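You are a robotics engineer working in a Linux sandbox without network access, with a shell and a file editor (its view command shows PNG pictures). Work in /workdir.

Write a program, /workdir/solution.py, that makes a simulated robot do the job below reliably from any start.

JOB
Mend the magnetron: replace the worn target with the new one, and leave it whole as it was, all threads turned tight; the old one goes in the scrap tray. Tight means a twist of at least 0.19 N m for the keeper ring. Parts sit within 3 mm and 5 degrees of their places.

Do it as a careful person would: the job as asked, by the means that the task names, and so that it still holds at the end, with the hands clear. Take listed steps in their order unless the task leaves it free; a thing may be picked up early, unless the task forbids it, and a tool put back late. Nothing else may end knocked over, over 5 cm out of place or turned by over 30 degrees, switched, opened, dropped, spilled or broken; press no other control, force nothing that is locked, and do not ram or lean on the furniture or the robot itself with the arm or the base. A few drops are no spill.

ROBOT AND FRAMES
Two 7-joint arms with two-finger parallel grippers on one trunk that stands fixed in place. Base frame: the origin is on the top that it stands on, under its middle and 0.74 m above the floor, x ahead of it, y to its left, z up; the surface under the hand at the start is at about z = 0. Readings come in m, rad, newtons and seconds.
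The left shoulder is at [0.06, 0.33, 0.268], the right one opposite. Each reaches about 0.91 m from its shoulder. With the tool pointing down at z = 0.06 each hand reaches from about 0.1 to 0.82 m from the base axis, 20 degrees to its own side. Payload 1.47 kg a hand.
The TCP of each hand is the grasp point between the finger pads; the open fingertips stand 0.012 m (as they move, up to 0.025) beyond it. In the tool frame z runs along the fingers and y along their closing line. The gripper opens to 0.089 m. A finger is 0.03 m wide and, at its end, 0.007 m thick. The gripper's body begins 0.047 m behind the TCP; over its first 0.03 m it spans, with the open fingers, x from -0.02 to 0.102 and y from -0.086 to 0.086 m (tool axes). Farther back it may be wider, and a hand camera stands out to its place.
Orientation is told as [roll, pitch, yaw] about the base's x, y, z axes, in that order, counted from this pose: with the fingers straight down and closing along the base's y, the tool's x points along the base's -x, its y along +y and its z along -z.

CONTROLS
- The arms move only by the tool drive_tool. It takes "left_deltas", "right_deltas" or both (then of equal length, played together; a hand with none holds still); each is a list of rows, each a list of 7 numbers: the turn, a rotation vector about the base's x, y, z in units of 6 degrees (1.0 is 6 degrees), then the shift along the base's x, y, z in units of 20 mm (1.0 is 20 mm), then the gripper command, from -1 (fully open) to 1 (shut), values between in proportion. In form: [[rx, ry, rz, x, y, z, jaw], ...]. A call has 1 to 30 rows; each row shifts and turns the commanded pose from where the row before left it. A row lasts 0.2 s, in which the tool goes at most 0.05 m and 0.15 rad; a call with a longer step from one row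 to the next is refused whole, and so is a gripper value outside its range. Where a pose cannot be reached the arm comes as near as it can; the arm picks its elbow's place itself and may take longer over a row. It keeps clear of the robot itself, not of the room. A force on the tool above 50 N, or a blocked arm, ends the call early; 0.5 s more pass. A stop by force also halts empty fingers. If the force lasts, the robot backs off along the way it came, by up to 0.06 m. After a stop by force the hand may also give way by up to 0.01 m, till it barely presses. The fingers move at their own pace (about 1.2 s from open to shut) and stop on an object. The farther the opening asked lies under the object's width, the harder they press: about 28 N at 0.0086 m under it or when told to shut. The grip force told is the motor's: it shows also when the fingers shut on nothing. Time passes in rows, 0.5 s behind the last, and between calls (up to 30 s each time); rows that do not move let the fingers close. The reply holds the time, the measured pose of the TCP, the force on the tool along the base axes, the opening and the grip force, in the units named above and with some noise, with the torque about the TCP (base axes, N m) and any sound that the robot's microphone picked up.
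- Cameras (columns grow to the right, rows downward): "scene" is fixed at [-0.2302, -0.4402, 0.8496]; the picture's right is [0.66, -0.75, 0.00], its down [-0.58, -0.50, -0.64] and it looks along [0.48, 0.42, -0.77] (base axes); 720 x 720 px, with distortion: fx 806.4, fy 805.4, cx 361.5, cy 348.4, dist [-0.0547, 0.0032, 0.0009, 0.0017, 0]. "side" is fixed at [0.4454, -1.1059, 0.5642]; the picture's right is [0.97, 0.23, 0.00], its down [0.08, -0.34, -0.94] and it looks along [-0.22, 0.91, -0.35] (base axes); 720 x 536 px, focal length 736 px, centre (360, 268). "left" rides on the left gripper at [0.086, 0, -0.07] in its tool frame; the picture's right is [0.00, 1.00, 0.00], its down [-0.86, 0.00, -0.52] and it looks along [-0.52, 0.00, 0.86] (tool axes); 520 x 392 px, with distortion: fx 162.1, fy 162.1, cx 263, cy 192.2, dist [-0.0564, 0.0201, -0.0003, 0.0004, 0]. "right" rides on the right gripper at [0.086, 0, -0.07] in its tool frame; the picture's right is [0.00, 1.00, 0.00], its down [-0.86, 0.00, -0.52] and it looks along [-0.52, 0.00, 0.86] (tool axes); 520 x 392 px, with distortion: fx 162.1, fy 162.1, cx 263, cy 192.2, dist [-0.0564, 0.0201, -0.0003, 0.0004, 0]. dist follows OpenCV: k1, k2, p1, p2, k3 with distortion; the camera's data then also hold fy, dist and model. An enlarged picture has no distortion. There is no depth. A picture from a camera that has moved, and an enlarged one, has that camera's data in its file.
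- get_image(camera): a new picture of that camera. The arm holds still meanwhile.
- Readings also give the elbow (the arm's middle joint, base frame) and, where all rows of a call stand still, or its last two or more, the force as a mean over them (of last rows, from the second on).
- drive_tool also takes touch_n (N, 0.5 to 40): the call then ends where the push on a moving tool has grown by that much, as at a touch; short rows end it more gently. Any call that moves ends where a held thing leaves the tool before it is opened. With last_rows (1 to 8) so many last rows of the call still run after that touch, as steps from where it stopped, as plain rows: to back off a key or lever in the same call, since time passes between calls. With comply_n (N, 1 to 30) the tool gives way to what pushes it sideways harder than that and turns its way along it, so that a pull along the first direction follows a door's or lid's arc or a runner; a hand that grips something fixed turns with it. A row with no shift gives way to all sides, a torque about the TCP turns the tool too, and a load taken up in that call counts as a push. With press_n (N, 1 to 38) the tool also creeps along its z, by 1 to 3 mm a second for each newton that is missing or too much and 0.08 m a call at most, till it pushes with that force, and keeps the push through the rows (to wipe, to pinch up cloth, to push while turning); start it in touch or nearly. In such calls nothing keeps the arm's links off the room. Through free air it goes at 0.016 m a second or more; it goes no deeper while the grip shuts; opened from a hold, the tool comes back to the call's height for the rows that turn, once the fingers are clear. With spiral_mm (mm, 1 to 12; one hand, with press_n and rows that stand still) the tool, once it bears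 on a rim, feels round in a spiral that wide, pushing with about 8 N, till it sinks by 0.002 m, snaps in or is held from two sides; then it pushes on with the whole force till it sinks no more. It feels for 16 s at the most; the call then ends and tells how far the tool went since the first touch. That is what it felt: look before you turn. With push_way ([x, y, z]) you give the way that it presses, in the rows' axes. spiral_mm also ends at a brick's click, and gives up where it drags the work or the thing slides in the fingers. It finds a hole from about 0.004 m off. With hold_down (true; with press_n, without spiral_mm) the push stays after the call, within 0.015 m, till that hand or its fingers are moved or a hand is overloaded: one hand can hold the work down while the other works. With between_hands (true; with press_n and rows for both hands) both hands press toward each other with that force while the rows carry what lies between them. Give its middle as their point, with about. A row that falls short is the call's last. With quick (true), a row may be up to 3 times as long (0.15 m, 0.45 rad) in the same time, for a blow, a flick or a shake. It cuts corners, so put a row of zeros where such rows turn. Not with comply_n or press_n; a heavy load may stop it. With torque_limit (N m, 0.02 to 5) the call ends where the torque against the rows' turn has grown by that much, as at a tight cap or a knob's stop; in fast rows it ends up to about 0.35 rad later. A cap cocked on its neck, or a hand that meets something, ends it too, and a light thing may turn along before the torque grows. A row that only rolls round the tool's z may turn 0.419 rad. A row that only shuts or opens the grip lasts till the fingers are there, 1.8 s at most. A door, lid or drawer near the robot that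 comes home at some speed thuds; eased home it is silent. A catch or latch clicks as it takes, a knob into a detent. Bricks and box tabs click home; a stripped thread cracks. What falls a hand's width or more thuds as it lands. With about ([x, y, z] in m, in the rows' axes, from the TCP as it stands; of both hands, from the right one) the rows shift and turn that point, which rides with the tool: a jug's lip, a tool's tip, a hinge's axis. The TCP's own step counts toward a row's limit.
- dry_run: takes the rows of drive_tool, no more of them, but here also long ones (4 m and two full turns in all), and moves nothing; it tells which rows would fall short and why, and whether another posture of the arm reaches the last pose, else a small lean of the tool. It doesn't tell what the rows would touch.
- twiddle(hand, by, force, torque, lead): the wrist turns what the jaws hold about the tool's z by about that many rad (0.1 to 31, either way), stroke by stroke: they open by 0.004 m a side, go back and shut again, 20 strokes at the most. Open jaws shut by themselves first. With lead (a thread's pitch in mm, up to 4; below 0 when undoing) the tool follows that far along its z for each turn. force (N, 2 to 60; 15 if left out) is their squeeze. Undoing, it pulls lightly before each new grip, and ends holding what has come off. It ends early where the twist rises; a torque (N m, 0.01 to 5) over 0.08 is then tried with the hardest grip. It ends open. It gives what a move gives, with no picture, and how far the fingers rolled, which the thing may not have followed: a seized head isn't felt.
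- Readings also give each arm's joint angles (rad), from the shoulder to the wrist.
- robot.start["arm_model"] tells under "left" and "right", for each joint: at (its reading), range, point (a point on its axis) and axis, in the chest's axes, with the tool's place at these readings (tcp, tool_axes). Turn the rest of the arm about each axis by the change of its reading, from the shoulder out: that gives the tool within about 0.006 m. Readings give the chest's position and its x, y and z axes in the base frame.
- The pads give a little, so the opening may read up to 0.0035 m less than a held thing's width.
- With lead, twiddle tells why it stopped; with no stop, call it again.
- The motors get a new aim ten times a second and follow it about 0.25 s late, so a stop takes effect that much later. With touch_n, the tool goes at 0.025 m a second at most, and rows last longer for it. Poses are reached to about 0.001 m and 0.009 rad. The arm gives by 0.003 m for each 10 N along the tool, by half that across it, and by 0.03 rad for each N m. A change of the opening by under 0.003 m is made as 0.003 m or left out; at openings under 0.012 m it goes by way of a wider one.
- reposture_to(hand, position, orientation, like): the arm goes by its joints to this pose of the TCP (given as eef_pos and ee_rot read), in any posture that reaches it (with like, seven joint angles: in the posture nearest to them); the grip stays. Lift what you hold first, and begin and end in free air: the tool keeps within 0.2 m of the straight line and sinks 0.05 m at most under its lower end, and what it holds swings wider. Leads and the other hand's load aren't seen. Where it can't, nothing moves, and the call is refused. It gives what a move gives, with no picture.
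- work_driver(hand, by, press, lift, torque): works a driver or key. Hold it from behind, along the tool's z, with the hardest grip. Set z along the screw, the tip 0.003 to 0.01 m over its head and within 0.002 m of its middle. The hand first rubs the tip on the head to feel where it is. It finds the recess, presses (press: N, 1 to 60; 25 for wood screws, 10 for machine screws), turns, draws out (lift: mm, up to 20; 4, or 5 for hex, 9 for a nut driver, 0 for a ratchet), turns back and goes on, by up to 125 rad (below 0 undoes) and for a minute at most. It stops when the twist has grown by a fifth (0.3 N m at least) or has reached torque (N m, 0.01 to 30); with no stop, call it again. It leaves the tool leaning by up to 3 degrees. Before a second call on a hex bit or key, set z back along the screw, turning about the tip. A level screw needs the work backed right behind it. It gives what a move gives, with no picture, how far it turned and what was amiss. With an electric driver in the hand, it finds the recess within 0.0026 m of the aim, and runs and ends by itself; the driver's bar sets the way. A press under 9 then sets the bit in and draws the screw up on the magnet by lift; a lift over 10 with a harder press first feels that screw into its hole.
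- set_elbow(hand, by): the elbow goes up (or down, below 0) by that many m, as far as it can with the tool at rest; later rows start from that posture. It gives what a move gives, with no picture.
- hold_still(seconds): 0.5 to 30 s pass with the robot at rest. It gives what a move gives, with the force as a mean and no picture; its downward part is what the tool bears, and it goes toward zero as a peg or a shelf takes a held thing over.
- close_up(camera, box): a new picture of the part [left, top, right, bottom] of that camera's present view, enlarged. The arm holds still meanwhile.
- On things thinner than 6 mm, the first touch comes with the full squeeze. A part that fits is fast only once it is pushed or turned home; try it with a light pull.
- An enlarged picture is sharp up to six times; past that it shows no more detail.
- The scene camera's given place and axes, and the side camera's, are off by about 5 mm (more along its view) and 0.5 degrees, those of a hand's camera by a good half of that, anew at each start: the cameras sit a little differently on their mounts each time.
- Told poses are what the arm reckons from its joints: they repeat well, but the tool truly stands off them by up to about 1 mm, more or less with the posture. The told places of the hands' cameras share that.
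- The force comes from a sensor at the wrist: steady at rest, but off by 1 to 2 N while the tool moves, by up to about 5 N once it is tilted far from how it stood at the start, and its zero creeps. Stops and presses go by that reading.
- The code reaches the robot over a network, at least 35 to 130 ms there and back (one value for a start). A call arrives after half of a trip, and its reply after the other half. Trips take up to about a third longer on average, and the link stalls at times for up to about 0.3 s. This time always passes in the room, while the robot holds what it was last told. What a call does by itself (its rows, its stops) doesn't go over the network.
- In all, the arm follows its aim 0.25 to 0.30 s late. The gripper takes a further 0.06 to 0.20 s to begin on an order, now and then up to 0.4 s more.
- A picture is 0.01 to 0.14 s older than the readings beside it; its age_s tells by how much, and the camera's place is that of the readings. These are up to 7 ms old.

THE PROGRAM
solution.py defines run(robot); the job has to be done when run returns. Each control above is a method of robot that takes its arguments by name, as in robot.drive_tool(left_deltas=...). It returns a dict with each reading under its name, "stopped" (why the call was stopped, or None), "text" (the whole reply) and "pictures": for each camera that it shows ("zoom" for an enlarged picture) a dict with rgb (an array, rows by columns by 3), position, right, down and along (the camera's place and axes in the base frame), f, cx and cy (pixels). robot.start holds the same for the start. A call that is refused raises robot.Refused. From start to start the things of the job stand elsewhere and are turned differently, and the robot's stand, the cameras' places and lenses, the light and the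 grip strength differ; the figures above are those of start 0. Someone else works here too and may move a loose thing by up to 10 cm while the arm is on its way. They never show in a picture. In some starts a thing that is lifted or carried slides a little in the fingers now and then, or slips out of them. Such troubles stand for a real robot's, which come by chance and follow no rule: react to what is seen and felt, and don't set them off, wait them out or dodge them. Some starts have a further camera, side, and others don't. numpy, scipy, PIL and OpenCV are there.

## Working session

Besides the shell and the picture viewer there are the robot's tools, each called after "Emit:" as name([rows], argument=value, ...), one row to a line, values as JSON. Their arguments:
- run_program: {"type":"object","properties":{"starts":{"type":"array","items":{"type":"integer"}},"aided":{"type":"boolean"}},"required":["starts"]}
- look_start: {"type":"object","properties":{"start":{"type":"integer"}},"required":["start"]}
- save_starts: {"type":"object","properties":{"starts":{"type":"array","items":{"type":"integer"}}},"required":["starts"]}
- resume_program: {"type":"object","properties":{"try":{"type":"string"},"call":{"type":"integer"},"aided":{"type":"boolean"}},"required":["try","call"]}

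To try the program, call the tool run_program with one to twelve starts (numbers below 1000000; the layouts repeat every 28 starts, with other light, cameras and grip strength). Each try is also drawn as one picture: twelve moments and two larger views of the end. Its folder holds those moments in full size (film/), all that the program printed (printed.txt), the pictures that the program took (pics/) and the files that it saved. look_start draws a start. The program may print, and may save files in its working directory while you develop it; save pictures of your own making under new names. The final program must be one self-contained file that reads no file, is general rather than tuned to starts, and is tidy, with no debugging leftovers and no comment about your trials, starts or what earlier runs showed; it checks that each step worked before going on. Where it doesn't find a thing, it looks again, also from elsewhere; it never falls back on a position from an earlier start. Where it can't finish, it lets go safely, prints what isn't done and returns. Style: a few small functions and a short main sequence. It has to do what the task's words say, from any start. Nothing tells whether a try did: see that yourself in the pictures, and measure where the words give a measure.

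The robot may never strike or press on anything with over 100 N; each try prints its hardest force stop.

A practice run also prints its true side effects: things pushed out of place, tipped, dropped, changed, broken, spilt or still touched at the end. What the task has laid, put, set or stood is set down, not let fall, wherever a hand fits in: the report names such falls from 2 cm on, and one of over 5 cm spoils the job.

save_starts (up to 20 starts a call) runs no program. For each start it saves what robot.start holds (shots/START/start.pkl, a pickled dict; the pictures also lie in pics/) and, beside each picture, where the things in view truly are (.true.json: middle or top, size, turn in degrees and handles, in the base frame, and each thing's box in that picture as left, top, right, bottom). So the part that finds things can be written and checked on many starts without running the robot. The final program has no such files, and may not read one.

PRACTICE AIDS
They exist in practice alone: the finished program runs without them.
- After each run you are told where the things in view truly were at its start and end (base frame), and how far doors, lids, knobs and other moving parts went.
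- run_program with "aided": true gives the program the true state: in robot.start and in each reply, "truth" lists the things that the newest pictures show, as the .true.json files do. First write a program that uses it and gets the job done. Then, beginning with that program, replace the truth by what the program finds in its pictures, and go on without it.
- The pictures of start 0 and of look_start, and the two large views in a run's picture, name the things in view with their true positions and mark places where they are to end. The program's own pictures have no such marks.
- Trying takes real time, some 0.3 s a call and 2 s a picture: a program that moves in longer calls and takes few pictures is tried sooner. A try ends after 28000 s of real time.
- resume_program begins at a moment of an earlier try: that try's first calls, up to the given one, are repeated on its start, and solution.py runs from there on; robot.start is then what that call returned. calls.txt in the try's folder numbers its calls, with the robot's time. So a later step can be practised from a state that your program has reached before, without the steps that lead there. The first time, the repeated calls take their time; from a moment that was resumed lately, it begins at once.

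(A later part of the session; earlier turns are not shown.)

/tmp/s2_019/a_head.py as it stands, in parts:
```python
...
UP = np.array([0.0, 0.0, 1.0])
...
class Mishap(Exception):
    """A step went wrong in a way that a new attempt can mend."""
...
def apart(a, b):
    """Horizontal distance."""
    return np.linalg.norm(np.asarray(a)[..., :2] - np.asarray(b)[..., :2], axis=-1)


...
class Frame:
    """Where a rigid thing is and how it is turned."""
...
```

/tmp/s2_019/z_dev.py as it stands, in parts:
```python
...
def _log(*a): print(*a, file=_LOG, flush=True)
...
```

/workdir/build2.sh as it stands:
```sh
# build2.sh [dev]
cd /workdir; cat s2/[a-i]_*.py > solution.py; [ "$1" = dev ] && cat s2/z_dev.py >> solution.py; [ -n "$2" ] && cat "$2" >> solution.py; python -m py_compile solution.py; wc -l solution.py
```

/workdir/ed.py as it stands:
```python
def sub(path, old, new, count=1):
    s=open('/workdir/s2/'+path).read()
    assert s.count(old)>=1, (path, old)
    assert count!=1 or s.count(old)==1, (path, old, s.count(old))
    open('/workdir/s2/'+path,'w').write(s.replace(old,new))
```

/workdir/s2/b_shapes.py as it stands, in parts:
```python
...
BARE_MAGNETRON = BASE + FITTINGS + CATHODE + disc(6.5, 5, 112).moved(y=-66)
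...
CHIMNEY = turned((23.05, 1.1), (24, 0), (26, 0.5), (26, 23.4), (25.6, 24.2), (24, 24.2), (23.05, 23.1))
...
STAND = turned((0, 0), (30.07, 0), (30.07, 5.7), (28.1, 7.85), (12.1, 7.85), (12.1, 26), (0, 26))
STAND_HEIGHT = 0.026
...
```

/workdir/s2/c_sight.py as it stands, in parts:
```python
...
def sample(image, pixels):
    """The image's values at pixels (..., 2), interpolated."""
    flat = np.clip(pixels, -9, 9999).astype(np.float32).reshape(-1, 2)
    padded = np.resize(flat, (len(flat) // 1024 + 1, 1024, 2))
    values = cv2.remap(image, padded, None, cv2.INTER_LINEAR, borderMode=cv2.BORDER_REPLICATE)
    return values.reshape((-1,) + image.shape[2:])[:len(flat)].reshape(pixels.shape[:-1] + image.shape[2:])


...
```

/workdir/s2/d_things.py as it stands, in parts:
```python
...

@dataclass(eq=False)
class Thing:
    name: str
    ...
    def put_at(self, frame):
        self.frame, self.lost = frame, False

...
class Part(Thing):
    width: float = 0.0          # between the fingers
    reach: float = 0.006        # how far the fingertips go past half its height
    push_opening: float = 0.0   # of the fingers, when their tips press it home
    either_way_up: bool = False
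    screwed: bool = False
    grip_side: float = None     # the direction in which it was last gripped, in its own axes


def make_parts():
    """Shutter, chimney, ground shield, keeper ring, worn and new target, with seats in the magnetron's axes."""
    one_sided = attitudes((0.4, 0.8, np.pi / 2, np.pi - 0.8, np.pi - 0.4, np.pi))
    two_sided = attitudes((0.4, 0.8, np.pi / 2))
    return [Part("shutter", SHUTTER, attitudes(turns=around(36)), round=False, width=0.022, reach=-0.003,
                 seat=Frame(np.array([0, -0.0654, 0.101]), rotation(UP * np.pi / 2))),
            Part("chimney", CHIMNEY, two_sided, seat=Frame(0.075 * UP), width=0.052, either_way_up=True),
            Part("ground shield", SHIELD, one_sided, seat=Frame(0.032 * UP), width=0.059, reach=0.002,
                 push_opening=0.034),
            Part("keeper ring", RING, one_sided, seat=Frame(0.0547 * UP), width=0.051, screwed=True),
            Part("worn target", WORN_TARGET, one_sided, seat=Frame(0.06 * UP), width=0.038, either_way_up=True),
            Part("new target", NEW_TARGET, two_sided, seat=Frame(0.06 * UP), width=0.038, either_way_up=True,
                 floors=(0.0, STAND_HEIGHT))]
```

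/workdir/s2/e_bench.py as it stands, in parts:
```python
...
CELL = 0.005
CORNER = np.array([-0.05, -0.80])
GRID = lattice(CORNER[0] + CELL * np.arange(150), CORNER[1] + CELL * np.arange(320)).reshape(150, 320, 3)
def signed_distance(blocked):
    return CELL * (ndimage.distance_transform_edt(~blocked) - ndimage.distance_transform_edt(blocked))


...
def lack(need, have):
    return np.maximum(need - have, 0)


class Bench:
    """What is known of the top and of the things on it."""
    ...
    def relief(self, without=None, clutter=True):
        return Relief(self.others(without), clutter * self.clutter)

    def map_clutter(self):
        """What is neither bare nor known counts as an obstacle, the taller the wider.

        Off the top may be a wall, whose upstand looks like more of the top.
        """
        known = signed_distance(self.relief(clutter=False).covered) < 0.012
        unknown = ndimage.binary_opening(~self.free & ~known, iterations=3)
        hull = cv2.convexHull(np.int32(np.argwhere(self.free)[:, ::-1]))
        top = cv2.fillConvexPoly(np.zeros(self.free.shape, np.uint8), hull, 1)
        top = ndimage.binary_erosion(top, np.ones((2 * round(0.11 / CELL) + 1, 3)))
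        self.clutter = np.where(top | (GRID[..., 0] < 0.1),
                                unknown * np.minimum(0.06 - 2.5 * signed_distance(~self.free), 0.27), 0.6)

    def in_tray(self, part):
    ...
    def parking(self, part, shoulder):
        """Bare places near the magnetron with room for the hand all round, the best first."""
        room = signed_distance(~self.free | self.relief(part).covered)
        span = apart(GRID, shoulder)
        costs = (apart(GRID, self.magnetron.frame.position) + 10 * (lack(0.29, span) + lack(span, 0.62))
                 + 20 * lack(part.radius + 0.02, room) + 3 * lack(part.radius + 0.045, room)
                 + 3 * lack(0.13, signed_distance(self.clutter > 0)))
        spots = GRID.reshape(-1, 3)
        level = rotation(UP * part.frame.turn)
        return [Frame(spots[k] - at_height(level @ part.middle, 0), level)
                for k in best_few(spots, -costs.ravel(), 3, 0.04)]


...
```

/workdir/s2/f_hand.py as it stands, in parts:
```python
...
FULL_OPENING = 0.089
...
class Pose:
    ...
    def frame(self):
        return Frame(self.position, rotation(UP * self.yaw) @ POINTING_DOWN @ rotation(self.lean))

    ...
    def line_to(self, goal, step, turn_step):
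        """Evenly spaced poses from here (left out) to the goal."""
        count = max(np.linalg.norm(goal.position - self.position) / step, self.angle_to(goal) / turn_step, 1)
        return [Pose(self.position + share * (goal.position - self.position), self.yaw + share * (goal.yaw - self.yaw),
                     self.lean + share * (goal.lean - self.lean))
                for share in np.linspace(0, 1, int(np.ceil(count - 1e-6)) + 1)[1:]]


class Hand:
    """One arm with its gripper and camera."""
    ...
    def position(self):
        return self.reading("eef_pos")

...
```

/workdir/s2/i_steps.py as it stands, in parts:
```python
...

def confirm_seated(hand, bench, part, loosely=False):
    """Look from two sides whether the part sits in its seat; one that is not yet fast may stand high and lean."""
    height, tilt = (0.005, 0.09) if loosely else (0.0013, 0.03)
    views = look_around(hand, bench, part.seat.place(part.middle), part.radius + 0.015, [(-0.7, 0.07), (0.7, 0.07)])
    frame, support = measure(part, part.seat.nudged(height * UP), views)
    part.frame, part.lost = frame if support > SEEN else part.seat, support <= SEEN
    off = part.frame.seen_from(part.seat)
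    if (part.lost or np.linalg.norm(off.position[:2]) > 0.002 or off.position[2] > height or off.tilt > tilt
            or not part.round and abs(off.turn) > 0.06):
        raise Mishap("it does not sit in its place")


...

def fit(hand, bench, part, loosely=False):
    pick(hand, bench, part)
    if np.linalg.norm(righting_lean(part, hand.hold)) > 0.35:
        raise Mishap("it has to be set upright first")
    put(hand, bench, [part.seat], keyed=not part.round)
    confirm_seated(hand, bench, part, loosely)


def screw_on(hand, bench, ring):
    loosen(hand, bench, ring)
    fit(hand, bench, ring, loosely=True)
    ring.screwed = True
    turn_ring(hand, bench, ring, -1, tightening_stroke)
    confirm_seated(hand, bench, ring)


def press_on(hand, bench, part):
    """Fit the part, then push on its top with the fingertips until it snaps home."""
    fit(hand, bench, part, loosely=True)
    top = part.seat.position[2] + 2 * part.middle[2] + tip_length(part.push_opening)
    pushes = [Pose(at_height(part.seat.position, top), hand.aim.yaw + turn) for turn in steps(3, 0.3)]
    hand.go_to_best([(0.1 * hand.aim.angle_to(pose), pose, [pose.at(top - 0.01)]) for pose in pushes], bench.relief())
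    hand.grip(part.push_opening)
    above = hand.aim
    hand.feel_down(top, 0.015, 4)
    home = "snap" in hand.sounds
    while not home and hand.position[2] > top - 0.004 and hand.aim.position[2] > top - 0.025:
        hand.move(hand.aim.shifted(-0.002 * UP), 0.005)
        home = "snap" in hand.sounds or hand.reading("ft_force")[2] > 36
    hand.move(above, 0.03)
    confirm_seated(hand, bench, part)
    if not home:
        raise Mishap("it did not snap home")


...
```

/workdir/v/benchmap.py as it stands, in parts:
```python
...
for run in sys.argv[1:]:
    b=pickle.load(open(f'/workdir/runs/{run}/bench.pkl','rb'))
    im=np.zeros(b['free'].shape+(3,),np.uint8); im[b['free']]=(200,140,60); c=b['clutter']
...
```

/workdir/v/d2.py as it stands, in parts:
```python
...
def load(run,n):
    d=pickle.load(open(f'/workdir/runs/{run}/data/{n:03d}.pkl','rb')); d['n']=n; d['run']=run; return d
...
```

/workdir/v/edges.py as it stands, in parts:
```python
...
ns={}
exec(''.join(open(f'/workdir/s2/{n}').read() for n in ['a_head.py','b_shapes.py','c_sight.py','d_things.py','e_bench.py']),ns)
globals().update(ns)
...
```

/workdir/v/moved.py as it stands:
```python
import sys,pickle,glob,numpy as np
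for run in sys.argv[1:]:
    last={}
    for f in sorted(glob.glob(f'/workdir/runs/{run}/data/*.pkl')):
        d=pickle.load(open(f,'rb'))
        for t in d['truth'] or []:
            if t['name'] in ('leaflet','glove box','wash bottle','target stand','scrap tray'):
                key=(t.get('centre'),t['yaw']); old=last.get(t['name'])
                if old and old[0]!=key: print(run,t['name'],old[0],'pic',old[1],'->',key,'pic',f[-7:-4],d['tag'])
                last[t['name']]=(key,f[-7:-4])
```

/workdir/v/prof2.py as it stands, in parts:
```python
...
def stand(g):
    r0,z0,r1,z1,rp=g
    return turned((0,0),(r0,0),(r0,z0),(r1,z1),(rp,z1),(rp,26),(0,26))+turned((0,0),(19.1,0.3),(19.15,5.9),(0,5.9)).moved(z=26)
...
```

View /workdir/my/bm.png

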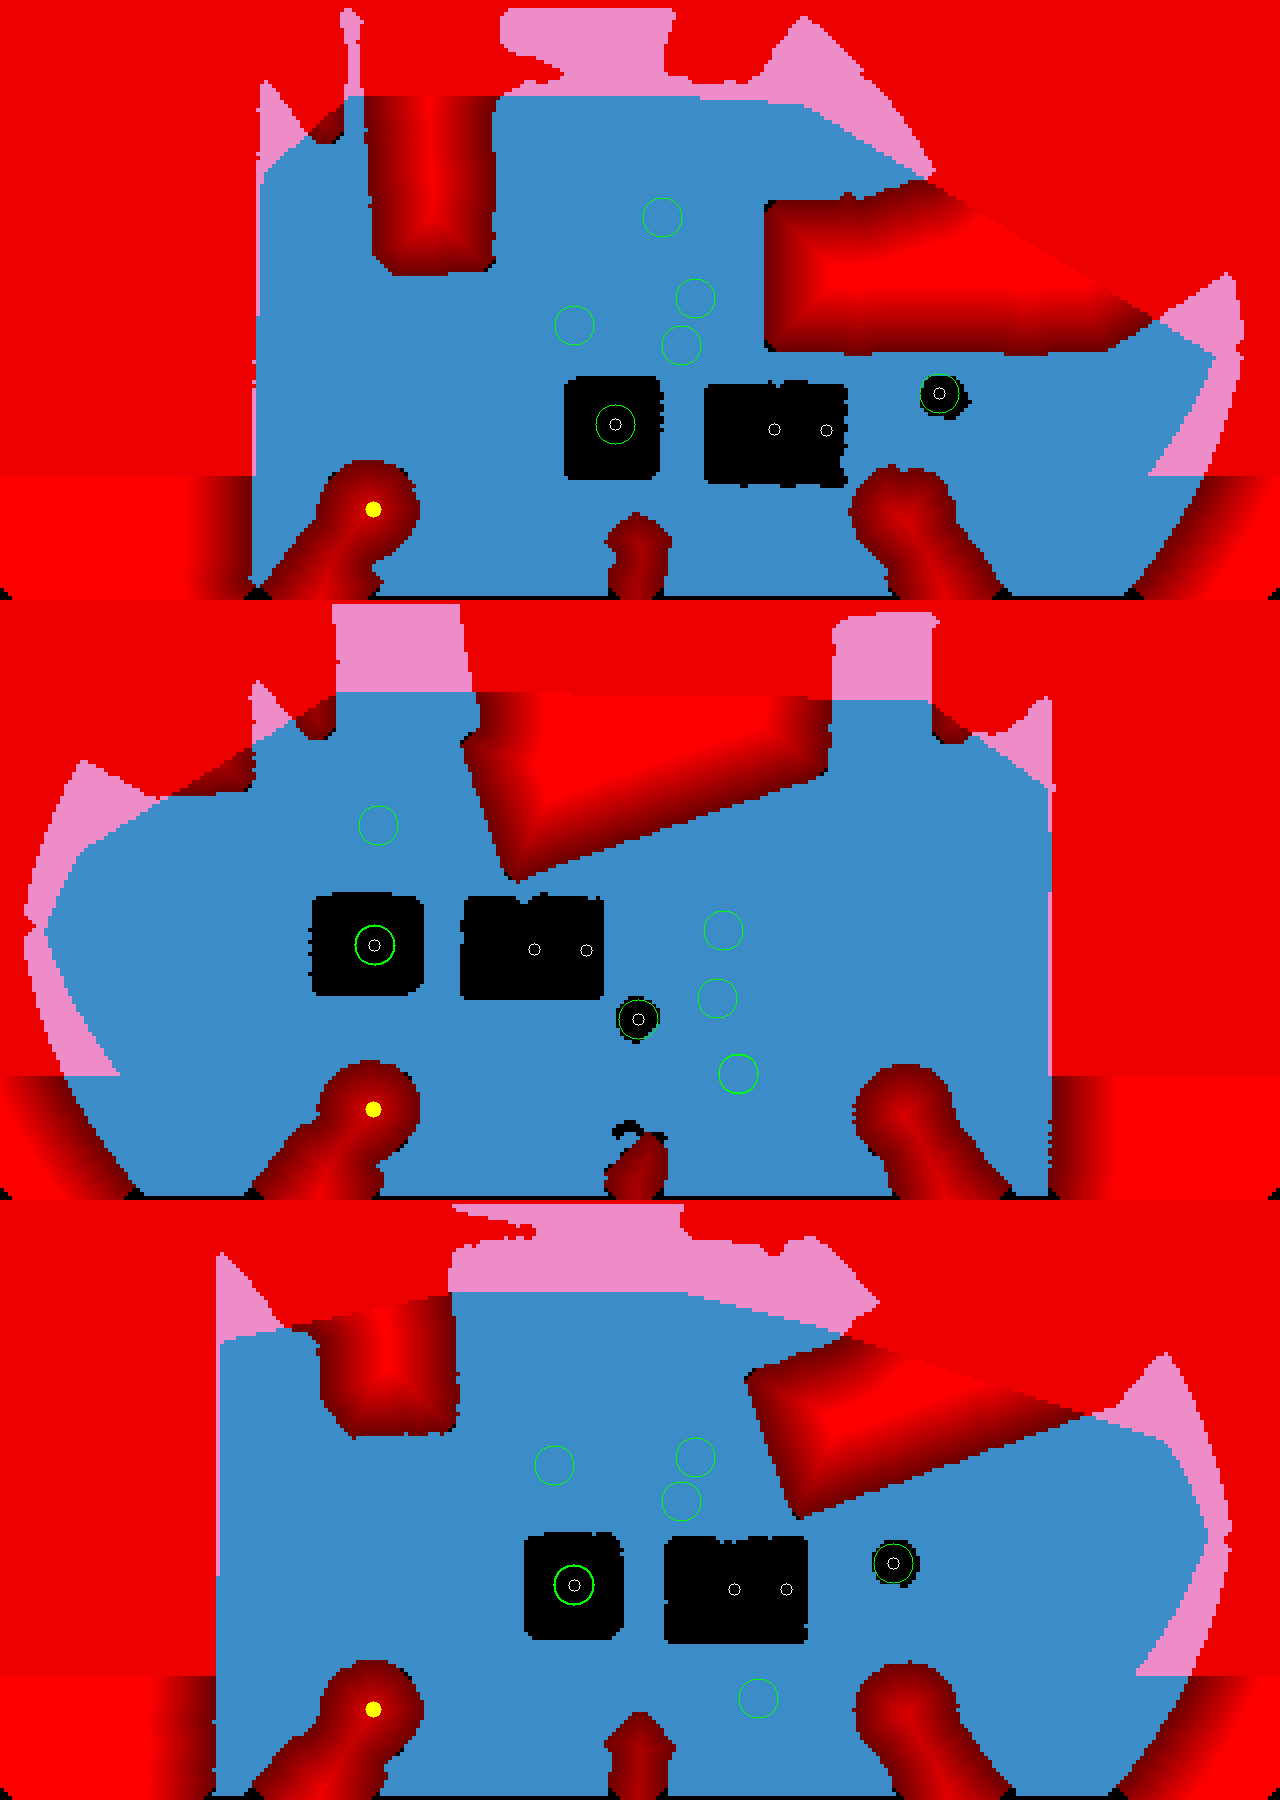

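```bash
cd /workdir && cat > /tmp/ed4.py <<'EOF'
import sys; sys.path.insert(0,'/workdir')
from ed import sub
sub('e_bench.py','''        """What is neither bare nor known counts as an obstacle, the taller the wider.

        Off the top may be a wall, whose upstand looks like more of the top.
        """''','''        """What is neither bare nor known counts as an obstacle that rises steeply from its front.

        Off the top may be a wall, whose upstand looks like more of the top.
        """''')
sub('e_bench.py','''        self.clutter = np.where(top | (GRID[..., 0] < 0.1),
                                unknown * np.minimum(0.06 - 2.5 * signed_distance(~self.free), 0.27), 0.6)
''','''        x = GRID[..., 0]
        behind_front = x - np.maximum.accumulate(np.where(unknown & (x > 0.15), CORNER[0], x), axis=0)
        depth = np.maximum(ndimage.maximum_filter1d(behind_front, 21, axis=1), -signed_distance(~self.free))
        self.clutter = np.where(top | (x < 0.1), unknown * np.minimum(0.05 + 2.5 * depth, 0.27), 0.6)
''')
sub('e_bench.py','''        """Bare places near the magnetron with room for the hand all round, the best first."""
        room = signed_distance(~self.free | self.relief(part).covered)
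        span = apart(GRID, shoulder)
        costs = (apart(GRID, self.magnetron.frame.position) + 10 * (lack(0.29, span) + lack(span, 0.62))
                 + 20 * lack(part.radius + 0.02, room) + 3 * lack(part.radius + 0.045, room)
                 + 3 * lack(0.13, signed_distance(self.clutter > 0)))
''','''        """Bare places near the magnetron with room for the hand, there and on the way; the best first."""
        room = signed_distance(~self.free | self.relief(part).covered)
        span, way = apart(GRID, shoulder), self.magnetron.frame.position - GRID
        tightness = lack(0.13, signed_distance(self.clutter > 0)).astype(np.float32)
        costs = (np.linalg.norm(way, axis=-1) + 10 * (lack(0.29, span) + lack(span, 0.62))
                 + 20 * lack(part.radius + 0.02, room) + 3 * lack(part.radius + 0.045, room) + 3 * tightness
                 + sum(sample(tightness, ((GRID + share * way)[..., :2] - CORNER)[..., ::-1] / CELL)
                       for share in (0.25, 0.5, 0.75)))
''')
sub('d_things.py','''@dataclass(eq=False)
class Part(Thing):''','''HOME = (0.002, 0.0013, 0.03)    # how far aside, how high and how tilted a part may sit in its seat


@dataclass(eq=False)
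class Part(Thing):''')
sub('d_things.py','''    either_way_up: bool = False
''','''    leeway: tuple = (0.002, 0.005, 0.09)    # like HOME, before it is made fast
    either_way_up: bool = False
''')
sub('d_things.py','''            Part("chimney", CHIMNEY, two_sided, seat=Frame(0.075 * UP), width=0.052, either_way_up=True),''',
'''            Part("chimney", CHIMNEY, two_sided, seat=Frame(0.075 * UP), width=0.052, either_way_up=True, leeway=HOME),''')
sub('d_things.py','''                 floors=(0.0, STAND_HEIGHT))]''','''                 floors=(0.0, STAND_HEIGHT), leeway=(0.0013, 0.003, 0.06))]''')
sub('i_steps.py','''def confirm_seated(hand, bench, part, loosely=False):
    """Look from two sides whether the part sits in its seat; one that is not yet fast may stand high and lean."""
    height, tilt = (0.005, 0.09) if loosely else (0.0013, 0.03)
''','''def confirm_seated(hand, bench, part, limits=HOME):
    """Look from two sides whether the part sits in its seat."""
    aside, height, tilt = limits
''')
sub('i_steps.py','np.linalg.norm(off.position[:2]) > 0.002 or','np.linalg.norm(off.position[:2]) > aside or')
sub('i_steps.py','def fit(hand, bench, part, loosely=False):','def fit(hand, bench, part):')
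sub('i_steps.py','    confirm_seated(hand, bench, part, loosely)','    confirm_seated(hand, bench, part, part.leeway)')
sub('i_steps.py','fit(hand, bench, ring, loosely=True)','fit(hand, bench, ring)')
sub('i_steps.py','fit(hand, bench, part, loosely=True)','fit(hand, bench, part)')
EOF
python /tmp/ed4.py && sh build2.sh dev && cat > v/park.py <<'EOF'
import sys,pickle,re,numpy as np,cv2
ns={}
exec(''.join(open(f'/workdir/s2/{n}').read() for n in ['a_head.py','b_shapes.py','c_sight.py','d_things.py','e_bench.py']),ns)
globals().update(ns)
ims=[]
for run in sys.argv[1:]:
    d=pickle.load(open(f'/workdir/runs/{run}/bench.pkl','rb')); b=Bench(); b.free=d['free']
    b.magnetron.shape=BARE_MAGNETRON; b.stand.shape=STAND
    for t in (b.magnetron,b.tray,b.stand,*b.parts): t.put_at(Frame(*d['frames'][t.name]))
    for p in b.parts: p.seat=b.magnetron.frame@p.seat
    b.map_clutter(); c=b.clutter
    im=np.zeros(b.free.shape+(3,),np.uint8); im[b.free]=(200,140,60)
    im[...,2]=np.where(c>0,60+np.minimum(c,.27)/0.27*195,im[...,2]); im[c>.5]=(90,90,90)
    im=cv2.resize(im,None,fx=2,fy=2,interpolation=cv2.INTER_NEAREST)
    def px(p): q=(np.array(p[:2])-CORNER)/CELL*2+1; return int(q[1]),int(q[0])
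    for p in b.parts[:4]:
        p.put_at(b.parking(p,np.array([0.06,0.33,0]))[0]); cv2.circle(im,px(p.centre),int(p.radius/CELL*2),(0,255,0),1)
    im=im[::-1,::-1].copy(); cv2.putText(im,run,(5,290),0,0.5,(255,255,255)); ims.append(im)
while len(ims)%2: ims.append(0*ims[0])
cv2.imwrite('/workdir/my/bm.png',np.vstack([np.hstack(ims[k:k+2]) for k in range(0,len(ims),2)]))
EOF
python v/park.py 022_start16 022_start25 022_start7 019_start18 022_start20 022_start22 019_start11 022_start26; python - <<'EOF'
import pickle
d=pickle.load(open('/workdir/runs/022_start16/data/001.pkl','rb'))
print([t for t in d['truth'] if t['name']=='leaflet'])
EOF
```

```text
1382 solution.py
[]
```

View /workdir/my/bm.png

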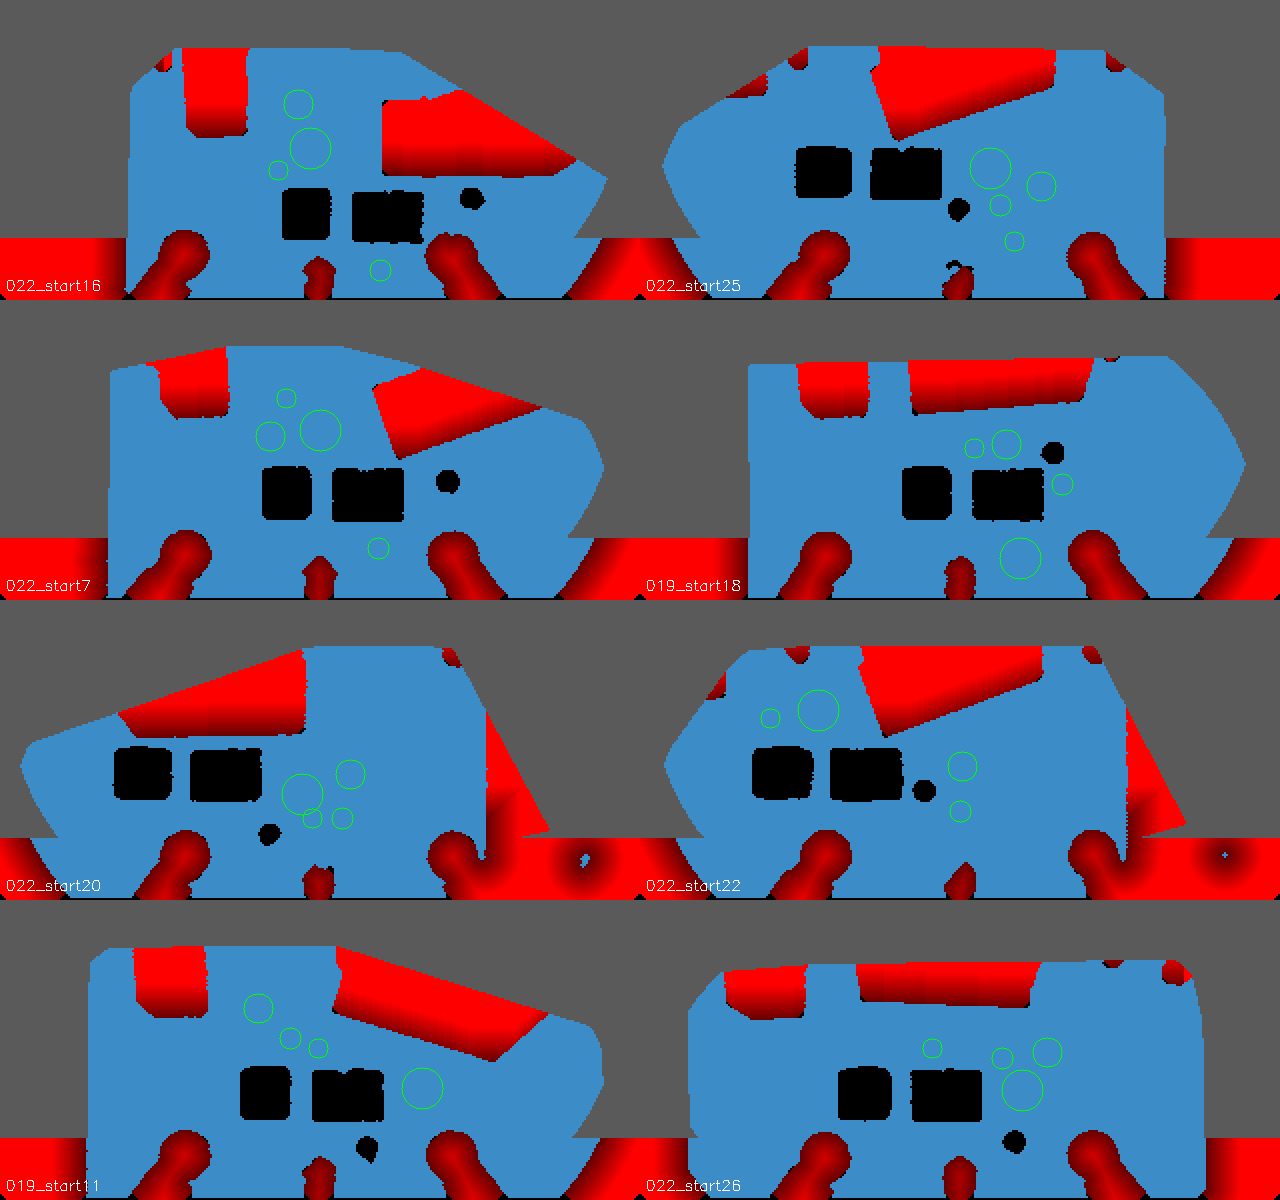

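```bash
cd /workdir && python - <<'EOF'
import sys; sys.path.insert(0,'/workdir')
from ed import sub
sub('e_bench.py','''        costs = (np.linalg.norm(way, axis=-1) + 10 * (lack(0.29, span) + lack(span, 0.62))
''','''        costs = (np.linalg.norm(way, axis=-1) + 10 * (lack(0.29, span) + lack(span, 0.62) + lack(0.13, GRID[..., 0]))
''')
EOF
cat > exp_drop.py <<'EOF'


_follow = Hand.follow
def _dropping(self, way):
    if 'rng' not in _S: _S['rng'] = np.random.default_rng(int(self.robot.start['pictures']['left']['rgb'][::7, ::7].sum())); _S['drops'] = 0
    rng = _S['rng']
    poses = [pose for a, b in zip([self.aim] + way, way) for pose in a.line_to(b, 0.031, 0.145)]
    if self.load and _S['drops'] < 3 and 4 < len(poses) <= 30 and rng.random() < 0.3:
        _S['drops'] += 1; k = int(rng.integers(0, len(poses) - 3))
        rows = self.rows(poses[:k + 3])
        for row in rows['left_deltas'][k:]: row[6] = float(1 - 2 * (self.load.width + 0.008) / FULL_OPENING)
        _log('!! INJECT', self.load.name, k, len(poses)); print('injected drop:', self.load.name)
        self.reply = self.robot.drive_tool(**rows); self.aim = self.pose
        raise Mishap("it slipped out of the fingers")
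    return _follow(self, way)
Hand.follow = _dropping
EOF
sh build2.sh dev exp_drop.py
```

```text
1398 solution.py
```

Emit:
run_program(starts=[44,53,35,46,28,33,37,39,50,32,51,48], aided=true)

```text
start 44: the program ran to its end; ended at 834 s after 600 calls; force stops 0; side effects: none; picture: runs/023_start44/film.png
truly, at the start (base frame, m): new target middle [0.207, -0.378, 0.029], turned -82.0 degrees; chimney middle [0.16, -0.17, 0.087], turned -90.0 degrees; ground shield middle [0.16, -0.17, 0.057], turned -90.0 degrees; shutter middle [0.16, -0.195, 0.116], turned -90.0 degrees; head scrap top [0.165, 0.03, 0.004], turned -90.0 degrees; leaflet middle [0.355, -0.364, 0.133], turned -90.0 degrees; target stand middle [0.207, -0.378, 0.013], turned -82.0 degrees; scrap tray middle [0.165, 0.03, 0.013], turned -90.0 degrees
truly, at the end (base frame, m): new target middle [0.16, -0.17, 0.063], turned -1.0 degrees; chimney middle [0.16, -0.17, 0.087], turned -33.0 degrees; ground shield middle [0.16, -0.17, 0.057], turned -90.0 degrees; shutter middle [0.16, -0.195, 0.116], turned -90.0 degrees; worn target middle [0.165, 0.028, 0.007], turned -91.0 degrees; head scrap top [0.162, 0.03, 0.004], turned -91.0 degrees; scrap tray middle [0.162, 0.03, 0.013], turned -91.0 degrees; leaflet middle [0.355, -0.364, 0.133], turned -90.0 degrees; target stand middle [0.207, -0.378, 0.013], turned -82.0 degrees
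injected drop: keeper ring
keeper ring: it slipped out of the fingers
injected drop: chimney
chimney: it slipped out of the fingers
The magnetron is mended.

start 53: the program ran to its end; ended at 499 s after 297 calls; force stops 0; side effects: none; picture: runs/023_start53/film.png
truly, at the start (base frame, m): new target middle [0.173, -0.001, 0.029], turned -100.0 degrees; chimney middle [0.26, 0.13, 0.087], turned -90.0 degrees; ground shield middle [0.26, 0.13, 0.057], turned -90.0 degrees; shutter middle [0.26, 0.105, 0.116], turned -90.0 degrees; head scrap top [0.265, 0.33, 0.004], turned -90.0 degrees; leaflet middle [0.5, -0.004, 0.133], turned -71.0 degrees; target stand middle [0.173, -0.001, 0.013], turned -100.0 degrees; scrap tray middle [0.265, 0.33, 0.013], turned -90.0 degrees
truly, at the end (base frame, m): new target middle [0.173, -0.001, 0.029], turned -100.0 degrees; chimney middle [0.248, -0.072, 0.014], turned 117.0 degrees; keeper ring middle [0.26, 0.13, 0.062], turned -90.0 degrees; ground shield middle [0.26, 0.13, 0.057], turned -90.0 degrees; shutter middle [0.27, -0.086, 0.015], turned -90.0 degrees; worn target middle [0.26, 0.13, 0.063], turned -90.0 degrees; head scrap top [0.265, 0.33, 0.004], turned -90.0 degrees; scrap tray middle [0.265, 0.33, 0.013], turned -90.0 degrees; glove box middle [0.565, 0.55, 0.035], turned -86.0 degrees
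injected drop: chimney
chimney: it slipped out of the fingers
Stopped: the chimney was not found. Not done: take off the chimney; take off the ground shield; take off the keeper ring; scrap the worn target; fit the new target; screw on the keeper ring; press on the ground shield; fit the chimney; press on the shutter

start 35: the program ran to its end; ended at 826 s after 566 calls; force stops 0; side effects: none; picture: runs/023_start35/film.png
truly, at the start (base frame, m): new target middle [0.242, -0.319, 0.029], turned -110.0 degrees; chimney middle [0.21, -0.12, 0.087], turned -90.0 degrees; ground shield middle [0.21, -0.12, 0.057], turned -90.0 degrees; shutter middle [0.21, -0.145, 0.116], turned -90.0 degrees; head scrap top [0.215, 0.08, 0.004], turned -90.0 degrees; leaflet middle [0.457, -0.358, 0.133], turned -70.0 degrees; scrap tray middle [0.215, 0.08, 0.013], turned -90.0 degrees; wash bottle middle [0.517, -0.686, 0.115], turned 60.0 degrees; target stand middle [0.242, -0.319, 0.013], turned -110.0 degrees; glove box middle [0.515, 0.3, 0.035], turned -86.0 degrees
truly, at the end (base frame, m): new target middle [0.21, -0.12, 0.063], turned -111.0 degrees; chimney middle [0.21, -0.12, 0.087], turned -90.0 degrees; ground shield middle [0.21, -0.12, 0.057], turned -63.0 degrees; shutter middle [0.21, -0.145, 0.116], turned -90.0 degrees; worn target middle [0.216, 0.08, 0.007], turned -90.0 degrees; head scrap top [0.215, 0.08, 0.004], turned -90.0 degrees; target stand middle [0.242, -0.319, 0.013], turned -110.0 degrees; scrap tray middle [0.215, 0.08, 0.013], turned -90.0 degrees; leaflet middle [0.457, -0.358, 0.133], turned -70.0 degrees
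ground shield: it slipped out of the fingers
injected drop: keeper ring
keeper ring: it slipped out of the fingers
The magnetron is mended.

start 46: the program ran to its end; ended at 524 s after 379 calls; force stops 0; side effects: none; picture: runs/023_start46/film.png
truly, at the start (base frame, m): new target middle [0.312, -0.235, 0.029], turned -73.0 degrees; chimney middle [0.21, -0.12, 0.087], turned -90.0 degrees; ground shield middle [0.21, -0.12, 0.057], turned -90.0 degrees; shutter middle [0.21, -0.145, 0.116], turned -90.0 degrees; head scrap top [0.215, 0.08, 0.004], turned -90.0 degrees; leaflet middle [0.519, -0.088, 0.133], turned -86.0 degrees; wash bottle middle [0.517, -0.686, 0.115], turned 60.0 degrees; target stand middle [0.312, -0.235, 0.013], turned -73.0 degrees; scrap tray middle [0.215, 0.08, 0.013], turned -90.0 degrees
truly, at the end (base frame, m): new target middle [0.196, -0.236, 0.003], turned -151.0 degrees; chimney middle [0.236, -0.261, 0.012], turned -90.0 degrees; keeper ring middle [0.309, 0.176, 0.008], turned -87.0 degrees; ground shield middle [0.33, -0.005, 0.025], turned -90.0 degrees; shutter middle [0.348, -0.121, 0.015], turned -128.0 degrees; worn target middle [0.216, 0.079, 0.007], turned -90.0 degrees; head scrap top [0.215, 0.08, 0.004], turned -90.0 degrees; target stand middle [0.312, -0.235, 0.013], turned -73.0 degrees; leaflet middle [0.519, -0.088, 0.133], turned -86.0 degrees; scrap tray middle [0.215, 0.08, 0.013], turned -90.0 degrees
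injected drop: shutter
shutter: it slipped out of the fingers
injected drop: new target
new target: it slipped out of the fingers
injected drop: new target
new target: it slipped out of the fingers
new target: the hand cannot get there
new target: the hand cannot get there
new target: the hand cannot get there
new target: the hand cannot get there
new target: the hand cannot get there
new target: the hand cannot get there
Stopped: the new target went wrong too often. Not done: fit the new target; screw on the keeper ring; press on the ground shield; fit the chimney; press on the shutter

start 28: the program ran to its end; ended at 386 s after 256 calls; force stops 0; side effects: none; picture: runs/023_start28/film.png
truly, at the start (base frame, m): new target middle [0.067, -0.162, 0.029], turned -67.0 degrees; chimney middle [0.21, -0.02, 0.087], turned -90.0 degrees; ground shield middle [0.21, -0.02, 0.057], turned -90.0 degrees; shutter middle [0.21, -0.045, 0.116], turned -90.0 degrees; head scrap top [0.215, 0.18, 0.004], turned -90.0 degrees; leaflet middle [0.502, -0.114, 0.133], turned -93.0 degrees; glove box middle [0.515, 0.4, 0.035], turned -86.0 degrees; scrap tray middle [0.215, 0.18, 0.013], turned -90.0 degrees
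truly, at the end (base frame, m): new target middle [0.067, -0.162, 0.029], turned -67.0 degrees; chimney middle [0.21, -0.02, 0.087], turned -90.0 degrees; keeper ring middle [0.21, -0.02, 0.062], turned -90.0 degrees; ground shield middle [0.21, -0.02, 0.057], turned -90.0 degrees; shutter middle [0.317, -0.096, 0.022], turned -76.0 degrees; worn target middle [0.21, -0.02, 0.063], turned -90.0 degrees; head scrap top [0.215, 0.18, 0.004], turned -90.0 degrees; scrap tray middle [0.215, 0.18, 0.013], turned -90.0 degrees; leaflet middle [0.502, -0.114, 0.133], turned -93.0 degrees; target stand middle [0.067, -0.162, 0.013], turned -67.0 degrees
injected drop: shutter
shutter: it slipped out of the fingers
Stopped: the shutter was not found. Not done: take off the shutter; take off the chimney; take off the ground shield; take off the keeper ring; scrap the worn target; fit the new target; screw on the keeper ring; press on the ground shield; fit the chimney; press on the shutter

start 33: the program ran to its end; ended at 588 s after 419 calls; force stops 0; side effects: none; picture: runs/023_start33/film.png
truly, at the start (base frame, m): new target middle [0.322, 0.069, 0.029], turned -124.0 degrees; chimney middle [0.26, 0.23, 0.087], turned -90.0 degrees; ground shield middle [0.26, 0.23, 0.057], turned -90.0 degrees; shutter middle [0.26, 0.205, 0.116], turned -90.0 degrees; head scrap top [0.265, 0.43, 0.004], turned -90.0 degrees; leaflet middle [0.499, 0.254, 0.133], turned -84.0 degrees; scrap tray middle [0.265, 0.43, 0.013], turned -90.0 degrees; target stand middle [0.322, 0.069, 0.013], turned -124.0 degrees; glove box middle [0.565, 0.65, 0.035], turned -86.0 degrees
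truly, at the end (base frame, m): new target middle [0.292, 0.148, 0.011], turned -123.0 degrees; chimney middle [0.28, -0.026, 0.012], turned -90.0 degrees; ground shield middle [0.196, -0.096, 0.025], turned -90.0 degrees; shutter middle [0.197, 0.038, 0.015], turned -90.0 degrees; worn target middle [0.267, 0.429, 0.007], turned -90.0 degrees; head scrap top [0.265, 0.43, 0.004], turned -90.0 degrees; target stand middle [0.322, 0.069, 0.013], turned -124.0 degrees; leaflet middle [0.499, 0.254, 0.133], turned -84.0 degrees; scrap tray middle [0.265, 0.43, 0.013], turned -90.0 degrees
injected drop: shutter
shutter: it slipped out of the fingers
injected drop: new target
new target: it slipped out of the fingers
new target: the fingers did not get round it
new target: the fingers did not get round it
new target: the fingers did not get round it
new target: the fingers did not get round it
new target: the fingers did not get round it
new target: the fingers did not get round it
new target: the fingers did not get round it
Stopped: the new target went wrong too often. Not done: fit the new target; screw on the keeper ring; press on the ground shield; fit the chimney; press on the shutter

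start 37: the program ran to its end; ended at 504 s after 294 calls; force stops 0; side effects: none; picture: runs/023_start37/film.png
truly, at the start (base frame, m): new target middle [0.132, -0.033, 0.029], turned -85.0 degrees; chimney middle [0.26, 0.13, 0.087], turned -90.0 degrees; ground shield middle [0.26, 0.13, 0.057], turned -90.0 degrees; shutter middle [0.26, 0.105, 0.116], turned -90.0 degrees; head scrap top [0.265, 0.33, 0.004], turned -90.0 degrees; leaflet middle [0.528, 0.098, 0.133], turned -85.0 degrees; scrap tray middle [0.265, 0.33, 0.013], turned -90.0 degrees; glove box middle [0.565, 0.55, 0.035], turned -86.0 degrees; target stand middle [0.132, -0.033, 0.013], turned -85.0 degrees
truly, at the end (base frame, m): new target middle [0.132, -0.033, 0.029], turned -85.0 degrees; chimney middle [0.26, 0.052, 0.025], turned -106.0 degrees; keeper ring middle [0.26, 0.13, 0.062], turned -90.0 degrees; ground shield middle [0.26, 0.13, 0.057], turned -90.0 degrees; shutter middle [0.26, -0.061, 0.015], turned -90.0 degrees; worn target middle [0.26, 0.13, 0.063], turned -90.0 degrees; head scrap top [0.265, 0.33, 0.004], turned -90.0 degrees; scrap tray middle [0.265, 0.33, 0.013], turned -90.0 degrees; leaflet middle [0.528, 0.098, 0.133], turned -85.0 degrees; glove box middle [0.565, 0.55, 0.035], turned -86.0 degrees
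injected drop: chimney
chimney: it slipped out of the fingers
Stopped: the chimney was not found. Not done: take off the chimney; take off the ground shield; take off the keeper ring; scrap the worn target; fit the new target; screw on the keeper ring; press on the ground shield; fit the chimney; press on the shutter

start 39: the program ran to its end; ended at 879 s after 611 calls; force stops 0; side effects: none; picture: runs/023_start39/film.png
truly, at the start (base frame, m): new target middle [0.077, -0.121, 0.029], turned -111.0 degrees; chimney middle [0.21, -0.07, 0.087], turned -90.0 degrees; ground shield middle [0.21, -0.07, 0.057], turned -90.0 degrees; shutter middle [0.21, -0.095, 0.116], turned -90.0 degrees; head scrap top [0.215, 0.13, 0.004], turned -90.0 degrees; leaflet middle [0.445, -0.259, 0.133], turned -107.0 degrees; scrap tray middle [0.215, 0.13, 0.013], turned -90.0 degrees
truly, at the end (base frame, m): new target middle [0.21, -0.07, 0.063], turned -109.0 degrees; chimney middle [0.21, -0.07, 0.087], turned -89.0 degrees; ground shield middle [0.21, -0.07, 0.057], turned -12.0 degrees; shutter middle [0.21, -0.095, 0.116], turned -91.0 degrees; worn target middle [0.214, 0.135, 0.007], turned -90.0 degrees; head scrap top [0.211, 0.134, 0.004], turned -89.0 degrees; target stand middle [0.077, -0.121, 0.013], turned -111.0 degrees; leaflet middle [0.445, -0.259, 0.133], turned -107.0 degrees; scrap tray middle [0.211, 0.134, 0.013], turned -89.0 degrees
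injected drop: shutter
shutter: it slipped out of the fingers
injected drop: ground shield
ground shield: it slipped out of the fingers
ground shield: it has to be set upright first
The magnetron is mended.

start 50: the program ran to its end; ended at 497 s after 338 calls; force stops 0; side effects: none; picture: runs/023_start50/film.png
truly, at the start (base frame, m): new target middle [0.219, 0.087, 0.029], turned -83.0 degrees; chimney middle [0.26, 0.23, 0.087], turned -90.0 degrees; ground shield middle [0.26, 0.23, 0.057], turned -90.0 degrees; shutter middle [0.26, 0.205, 0.116], turned -90.0 degrees; head scrap top [0.265, 0.43, 0.004], turned -90.0 degrees; leaflet middle [0.512, 0.023, 0.133], turned -70.0 degrees; scrap tray middle [0.265, 0.43, 0.013], turned -90.0 degrees; target stand middle [0.219, 0.087, 0.013], turned -83.0 degrees; glove box middle [0.565, 0.65, 0.035], turned -86.0 degrees
truly, at the end (base frame, m): new target middle [0.18, 0.15, 0.008], turned -93.0 degrees; chimney middle [0.396, 0.35, 0.012], turned -90.0 degrees; keeper ring middle [0.401, 0.47, 0.008], turned -68.0 degrees; ground shield middle [0.286, -0.009, 0.025], turned -92.0 degrees; shutter middle [0.175, -0.037, 0.015], turned -90.0 degrees; worn target middle [0.266, 0.428, 0.007], turned -90.0 degrees; head scrap top [0.265, 0.43, 0.004], turned -90.0 degrees; target stand middle [0.219, 0.087, 0.013], turned -83.0 degrees; scrap tray middle [0.265, 0.43, 0.013], turned -90.0 degrees; leaflet middle [0.512, 0.023, 0.133], turned -70.0 degrees
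injected drop: ground shield
ground shield: it slipped out of the fingers
injected drop: new target
new target: it slipped out of the fingers
new target: the hand cannot get there
new target: the hand cannot get there
new target: the hand cannot get there
new target: the hand cannot get there
new target: the hand cannot get there
new target: the hand cannot get there
new target: the hand cannot get there
Stopped: the new target went wrong too often. Not done: fit the new target; screw on the keeper ring; press on the ground shield; fit the chimney; press on the shutter

start 32: the program ran to its end; ended at 961 s after 661 calls; force stops 0; side effects: none; picture: runs/023_start32/film.png
truly, at the start (base frame, m): new target middle [0.309, -0.196, 0.029], turned -99.0 degrees; chimney middle [0.21, -0.12, 0.087], turned -90.0 degrees; ground shield middle [0.21, -0.12, 0.057], turned -90.0 degrees; shutter middle [0.21, -0.145, 0.116], turned -90.0 degrees; head scrap top [0.215, 0.08, 0.004], turned -90.0 degrees; leaflet middle [0.505, -0.276, 0.133], turned -88.0 degrees; glove box middle [0.515, 0.3, 0.035], turned -86.0 degrees; scrap tray middle [0.215, 0.08, 0.013], turned -90.0 degrees; target stand middle [0.309, -0.196, 0.013], turned -99.0 degrees; wash bottle middle [0.517, -0.686, 0.115], turned 60.0 degrees
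truly, at the end (base frame, m): new target middle [0.309, -0.196, 0.029], turned -99.0 degrees; chimney middle [0.236, -0.265, 0.012], turned -90.0 degrees; keeper ring middle [0.326, 0.039, 0.008], turned -45.0 degrees; ground shield middle [0.336, -0.03, 0.025], turned -90.0 degrees; shutter middle [0.38, 0.063, 0.015], turned -90.0 degrees; worn target middle [0.209, -0.003, 0.019], turned -172.0 degrees; head scrap top [0.215, 0.081, 0.004], turned -90.0 degrees; scrap tray middle [0.215, 0.081, 0.013], turned -90.0 degrees; target stand middle [0.309, -0.196, 0.013], turned -99.0 degrees; glove box middle [0.515, 0.3, 0.035], turned -86.0 degrees
injected drop: keeper ring
keeper ring: it slipped out of the fingers
injected drop: worn target
worn target: it slipped out of the fingers
worn target: it does not show clearly
worn target: the hand cannot get there
worn target: the hand cannot get there
worn target: the hand cannot get there
worn target: the hand cannot get there
worn target: the hand cannot get there
worn target: the hand cannot get there
Stopped: the worn target went wrong too often. Not done: scrap the worn target; fit the new target; screw on the keeper ring; press on the ground shield; fit the chimney; press on the shutter

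start 51: the program ran to its end; ended at 598 s after 352 calls; force stops 0; side effects: none; picture: runs/023_start51/film.png
truly, at the start (base frame, m): new target middle [0.333, -0.213, 0.029], turned -128.0 degrees; chimney middle [0.21, -0.02, 0.087], turned -90.0 degrees; ground shield middle [0.21, -0.02, 0.057], turned -90.0 degrees; shutter middle [0.21, -0.045, 0.116], turned -90.0 degrees; head scrap top [0.215, 0.18, 0.004], turned -90.0 degrees; leaflet middle [0.529, -0.16, 0.133], turned -89.0 degrees; target stand middle [0.333, -0.213, 0.013], turned -128.0 degrees; scrap tray middle [0.215, 0.18, 0.013], turned -90.0 degrees; glove box middle [0.515, 0.4, 0.035], turned -86.0 degrees
truly, at the end (base frame, m): new target middle [0.333, -0.213, 0.029], turned -128.0 degrees; chimney middle [0.351, 0.135, 0.012], turned 123.0 degrees; keeper ring middle [0.21, -0.02, 0.062], turned -90.0 degrees; ground shield middle [0.21, -0.02, 0.058], turned -80.0 degrees; shutter middle [0.206, -0.212, 0.015], turned -90.0 degrees; worn target middle [0.21, -0.02, 0.063], turned -90.0 degrees; head scrap top [0.215, 0.18, 0.004], turned -90.0 degrees; scrap tray middle [0.215, 0.18, 0.013], turned -90.0 degrees; glove box middle [0.515, 0.4, 0.035], turned -86.0 degrees
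chimney: it slipped out of the fingers
injected drop: ground shield
ground shield: it slipped out of the fingers
Stopped: the ground shield was not found. Not done: take off the ground shield; take off the keeper ring; scrap the worn target; fit the new target; screw on the keeper ring; press on the ground shield; fit the chimney; press on the shutter

start 48: the program ran to its end; ended at 164 s after 95 calls; force stops 0; side effects: none; picture: runs/023_start48/film.png
truly, at the start (base frame, m): new target middle [0.112, 0.123, 0.029], turned -69.0 degrees; chimney middle [0.26, 0.23, 0.087], turned -90.0 degrees; ground shield middle [0.26, 0.23, 0.057], turned -90.0 degrees; shutter middle [0.26, 0.205, 0.116], turned -90.0 degrees; head scrap top [0.265, 0.43, 0.004], turned -90.0 degrees; leaflet middle [0.452, 0.245, 0.133], turned -89.0 degrees; scrap tray middle [0.265, 0.43, 0.013], turned -90.0 degrees; glove box middle [0.565, 0.65, 0.035], turned -86.0 degrees
truly, at the end (base frame, m): new target middle [0.112, 0.123, 0.029], turned -69.0 degrees; chimney middle [0.338, 0.106, 0.026], turned -10.0 degrees; keeper ring middle [0.26, 0.23, 0.062], turned -90.0 degrees; ground shield middle [0.26, 0.23, 0.057], turned -90.0 degrees; shutter middle [0.21, 0.039, 0.015], turned -90.0 degrees; worn target middle [0.26, 0.23, 0.063], turned -90.0 degrees; head scrap top [0.265, 0.43, 0.004], turned -90.0 degrees; leaflet middle [0.452, 0.245, 0.133], turned -89.0 degrees; target stand middle [0.112, 0.123, 0.013], turned -69.0 degrees; scrap tray middle [0.265, 0.43, 0.013], turned -90.0 degrees
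injected drop: chimney
chimney: it slipped out of the fingers
chimney: the hand cannot get there
chimney: the hand cannot get there
chimney: the hand cannot get there
chimney: the hand cannot get there
chimney: the hand cannot get there
chimney: the hand cannot get there
chimney: the hand cannot get there
Stopped: the chimney went wrong too often. Not done: take off the chimney; take off the ground shield; take off the keeper ring; scrap the worn target; fit the new target; screw on the keeper ring; press on the ground shield; fit the chimney; press on the shutter
```

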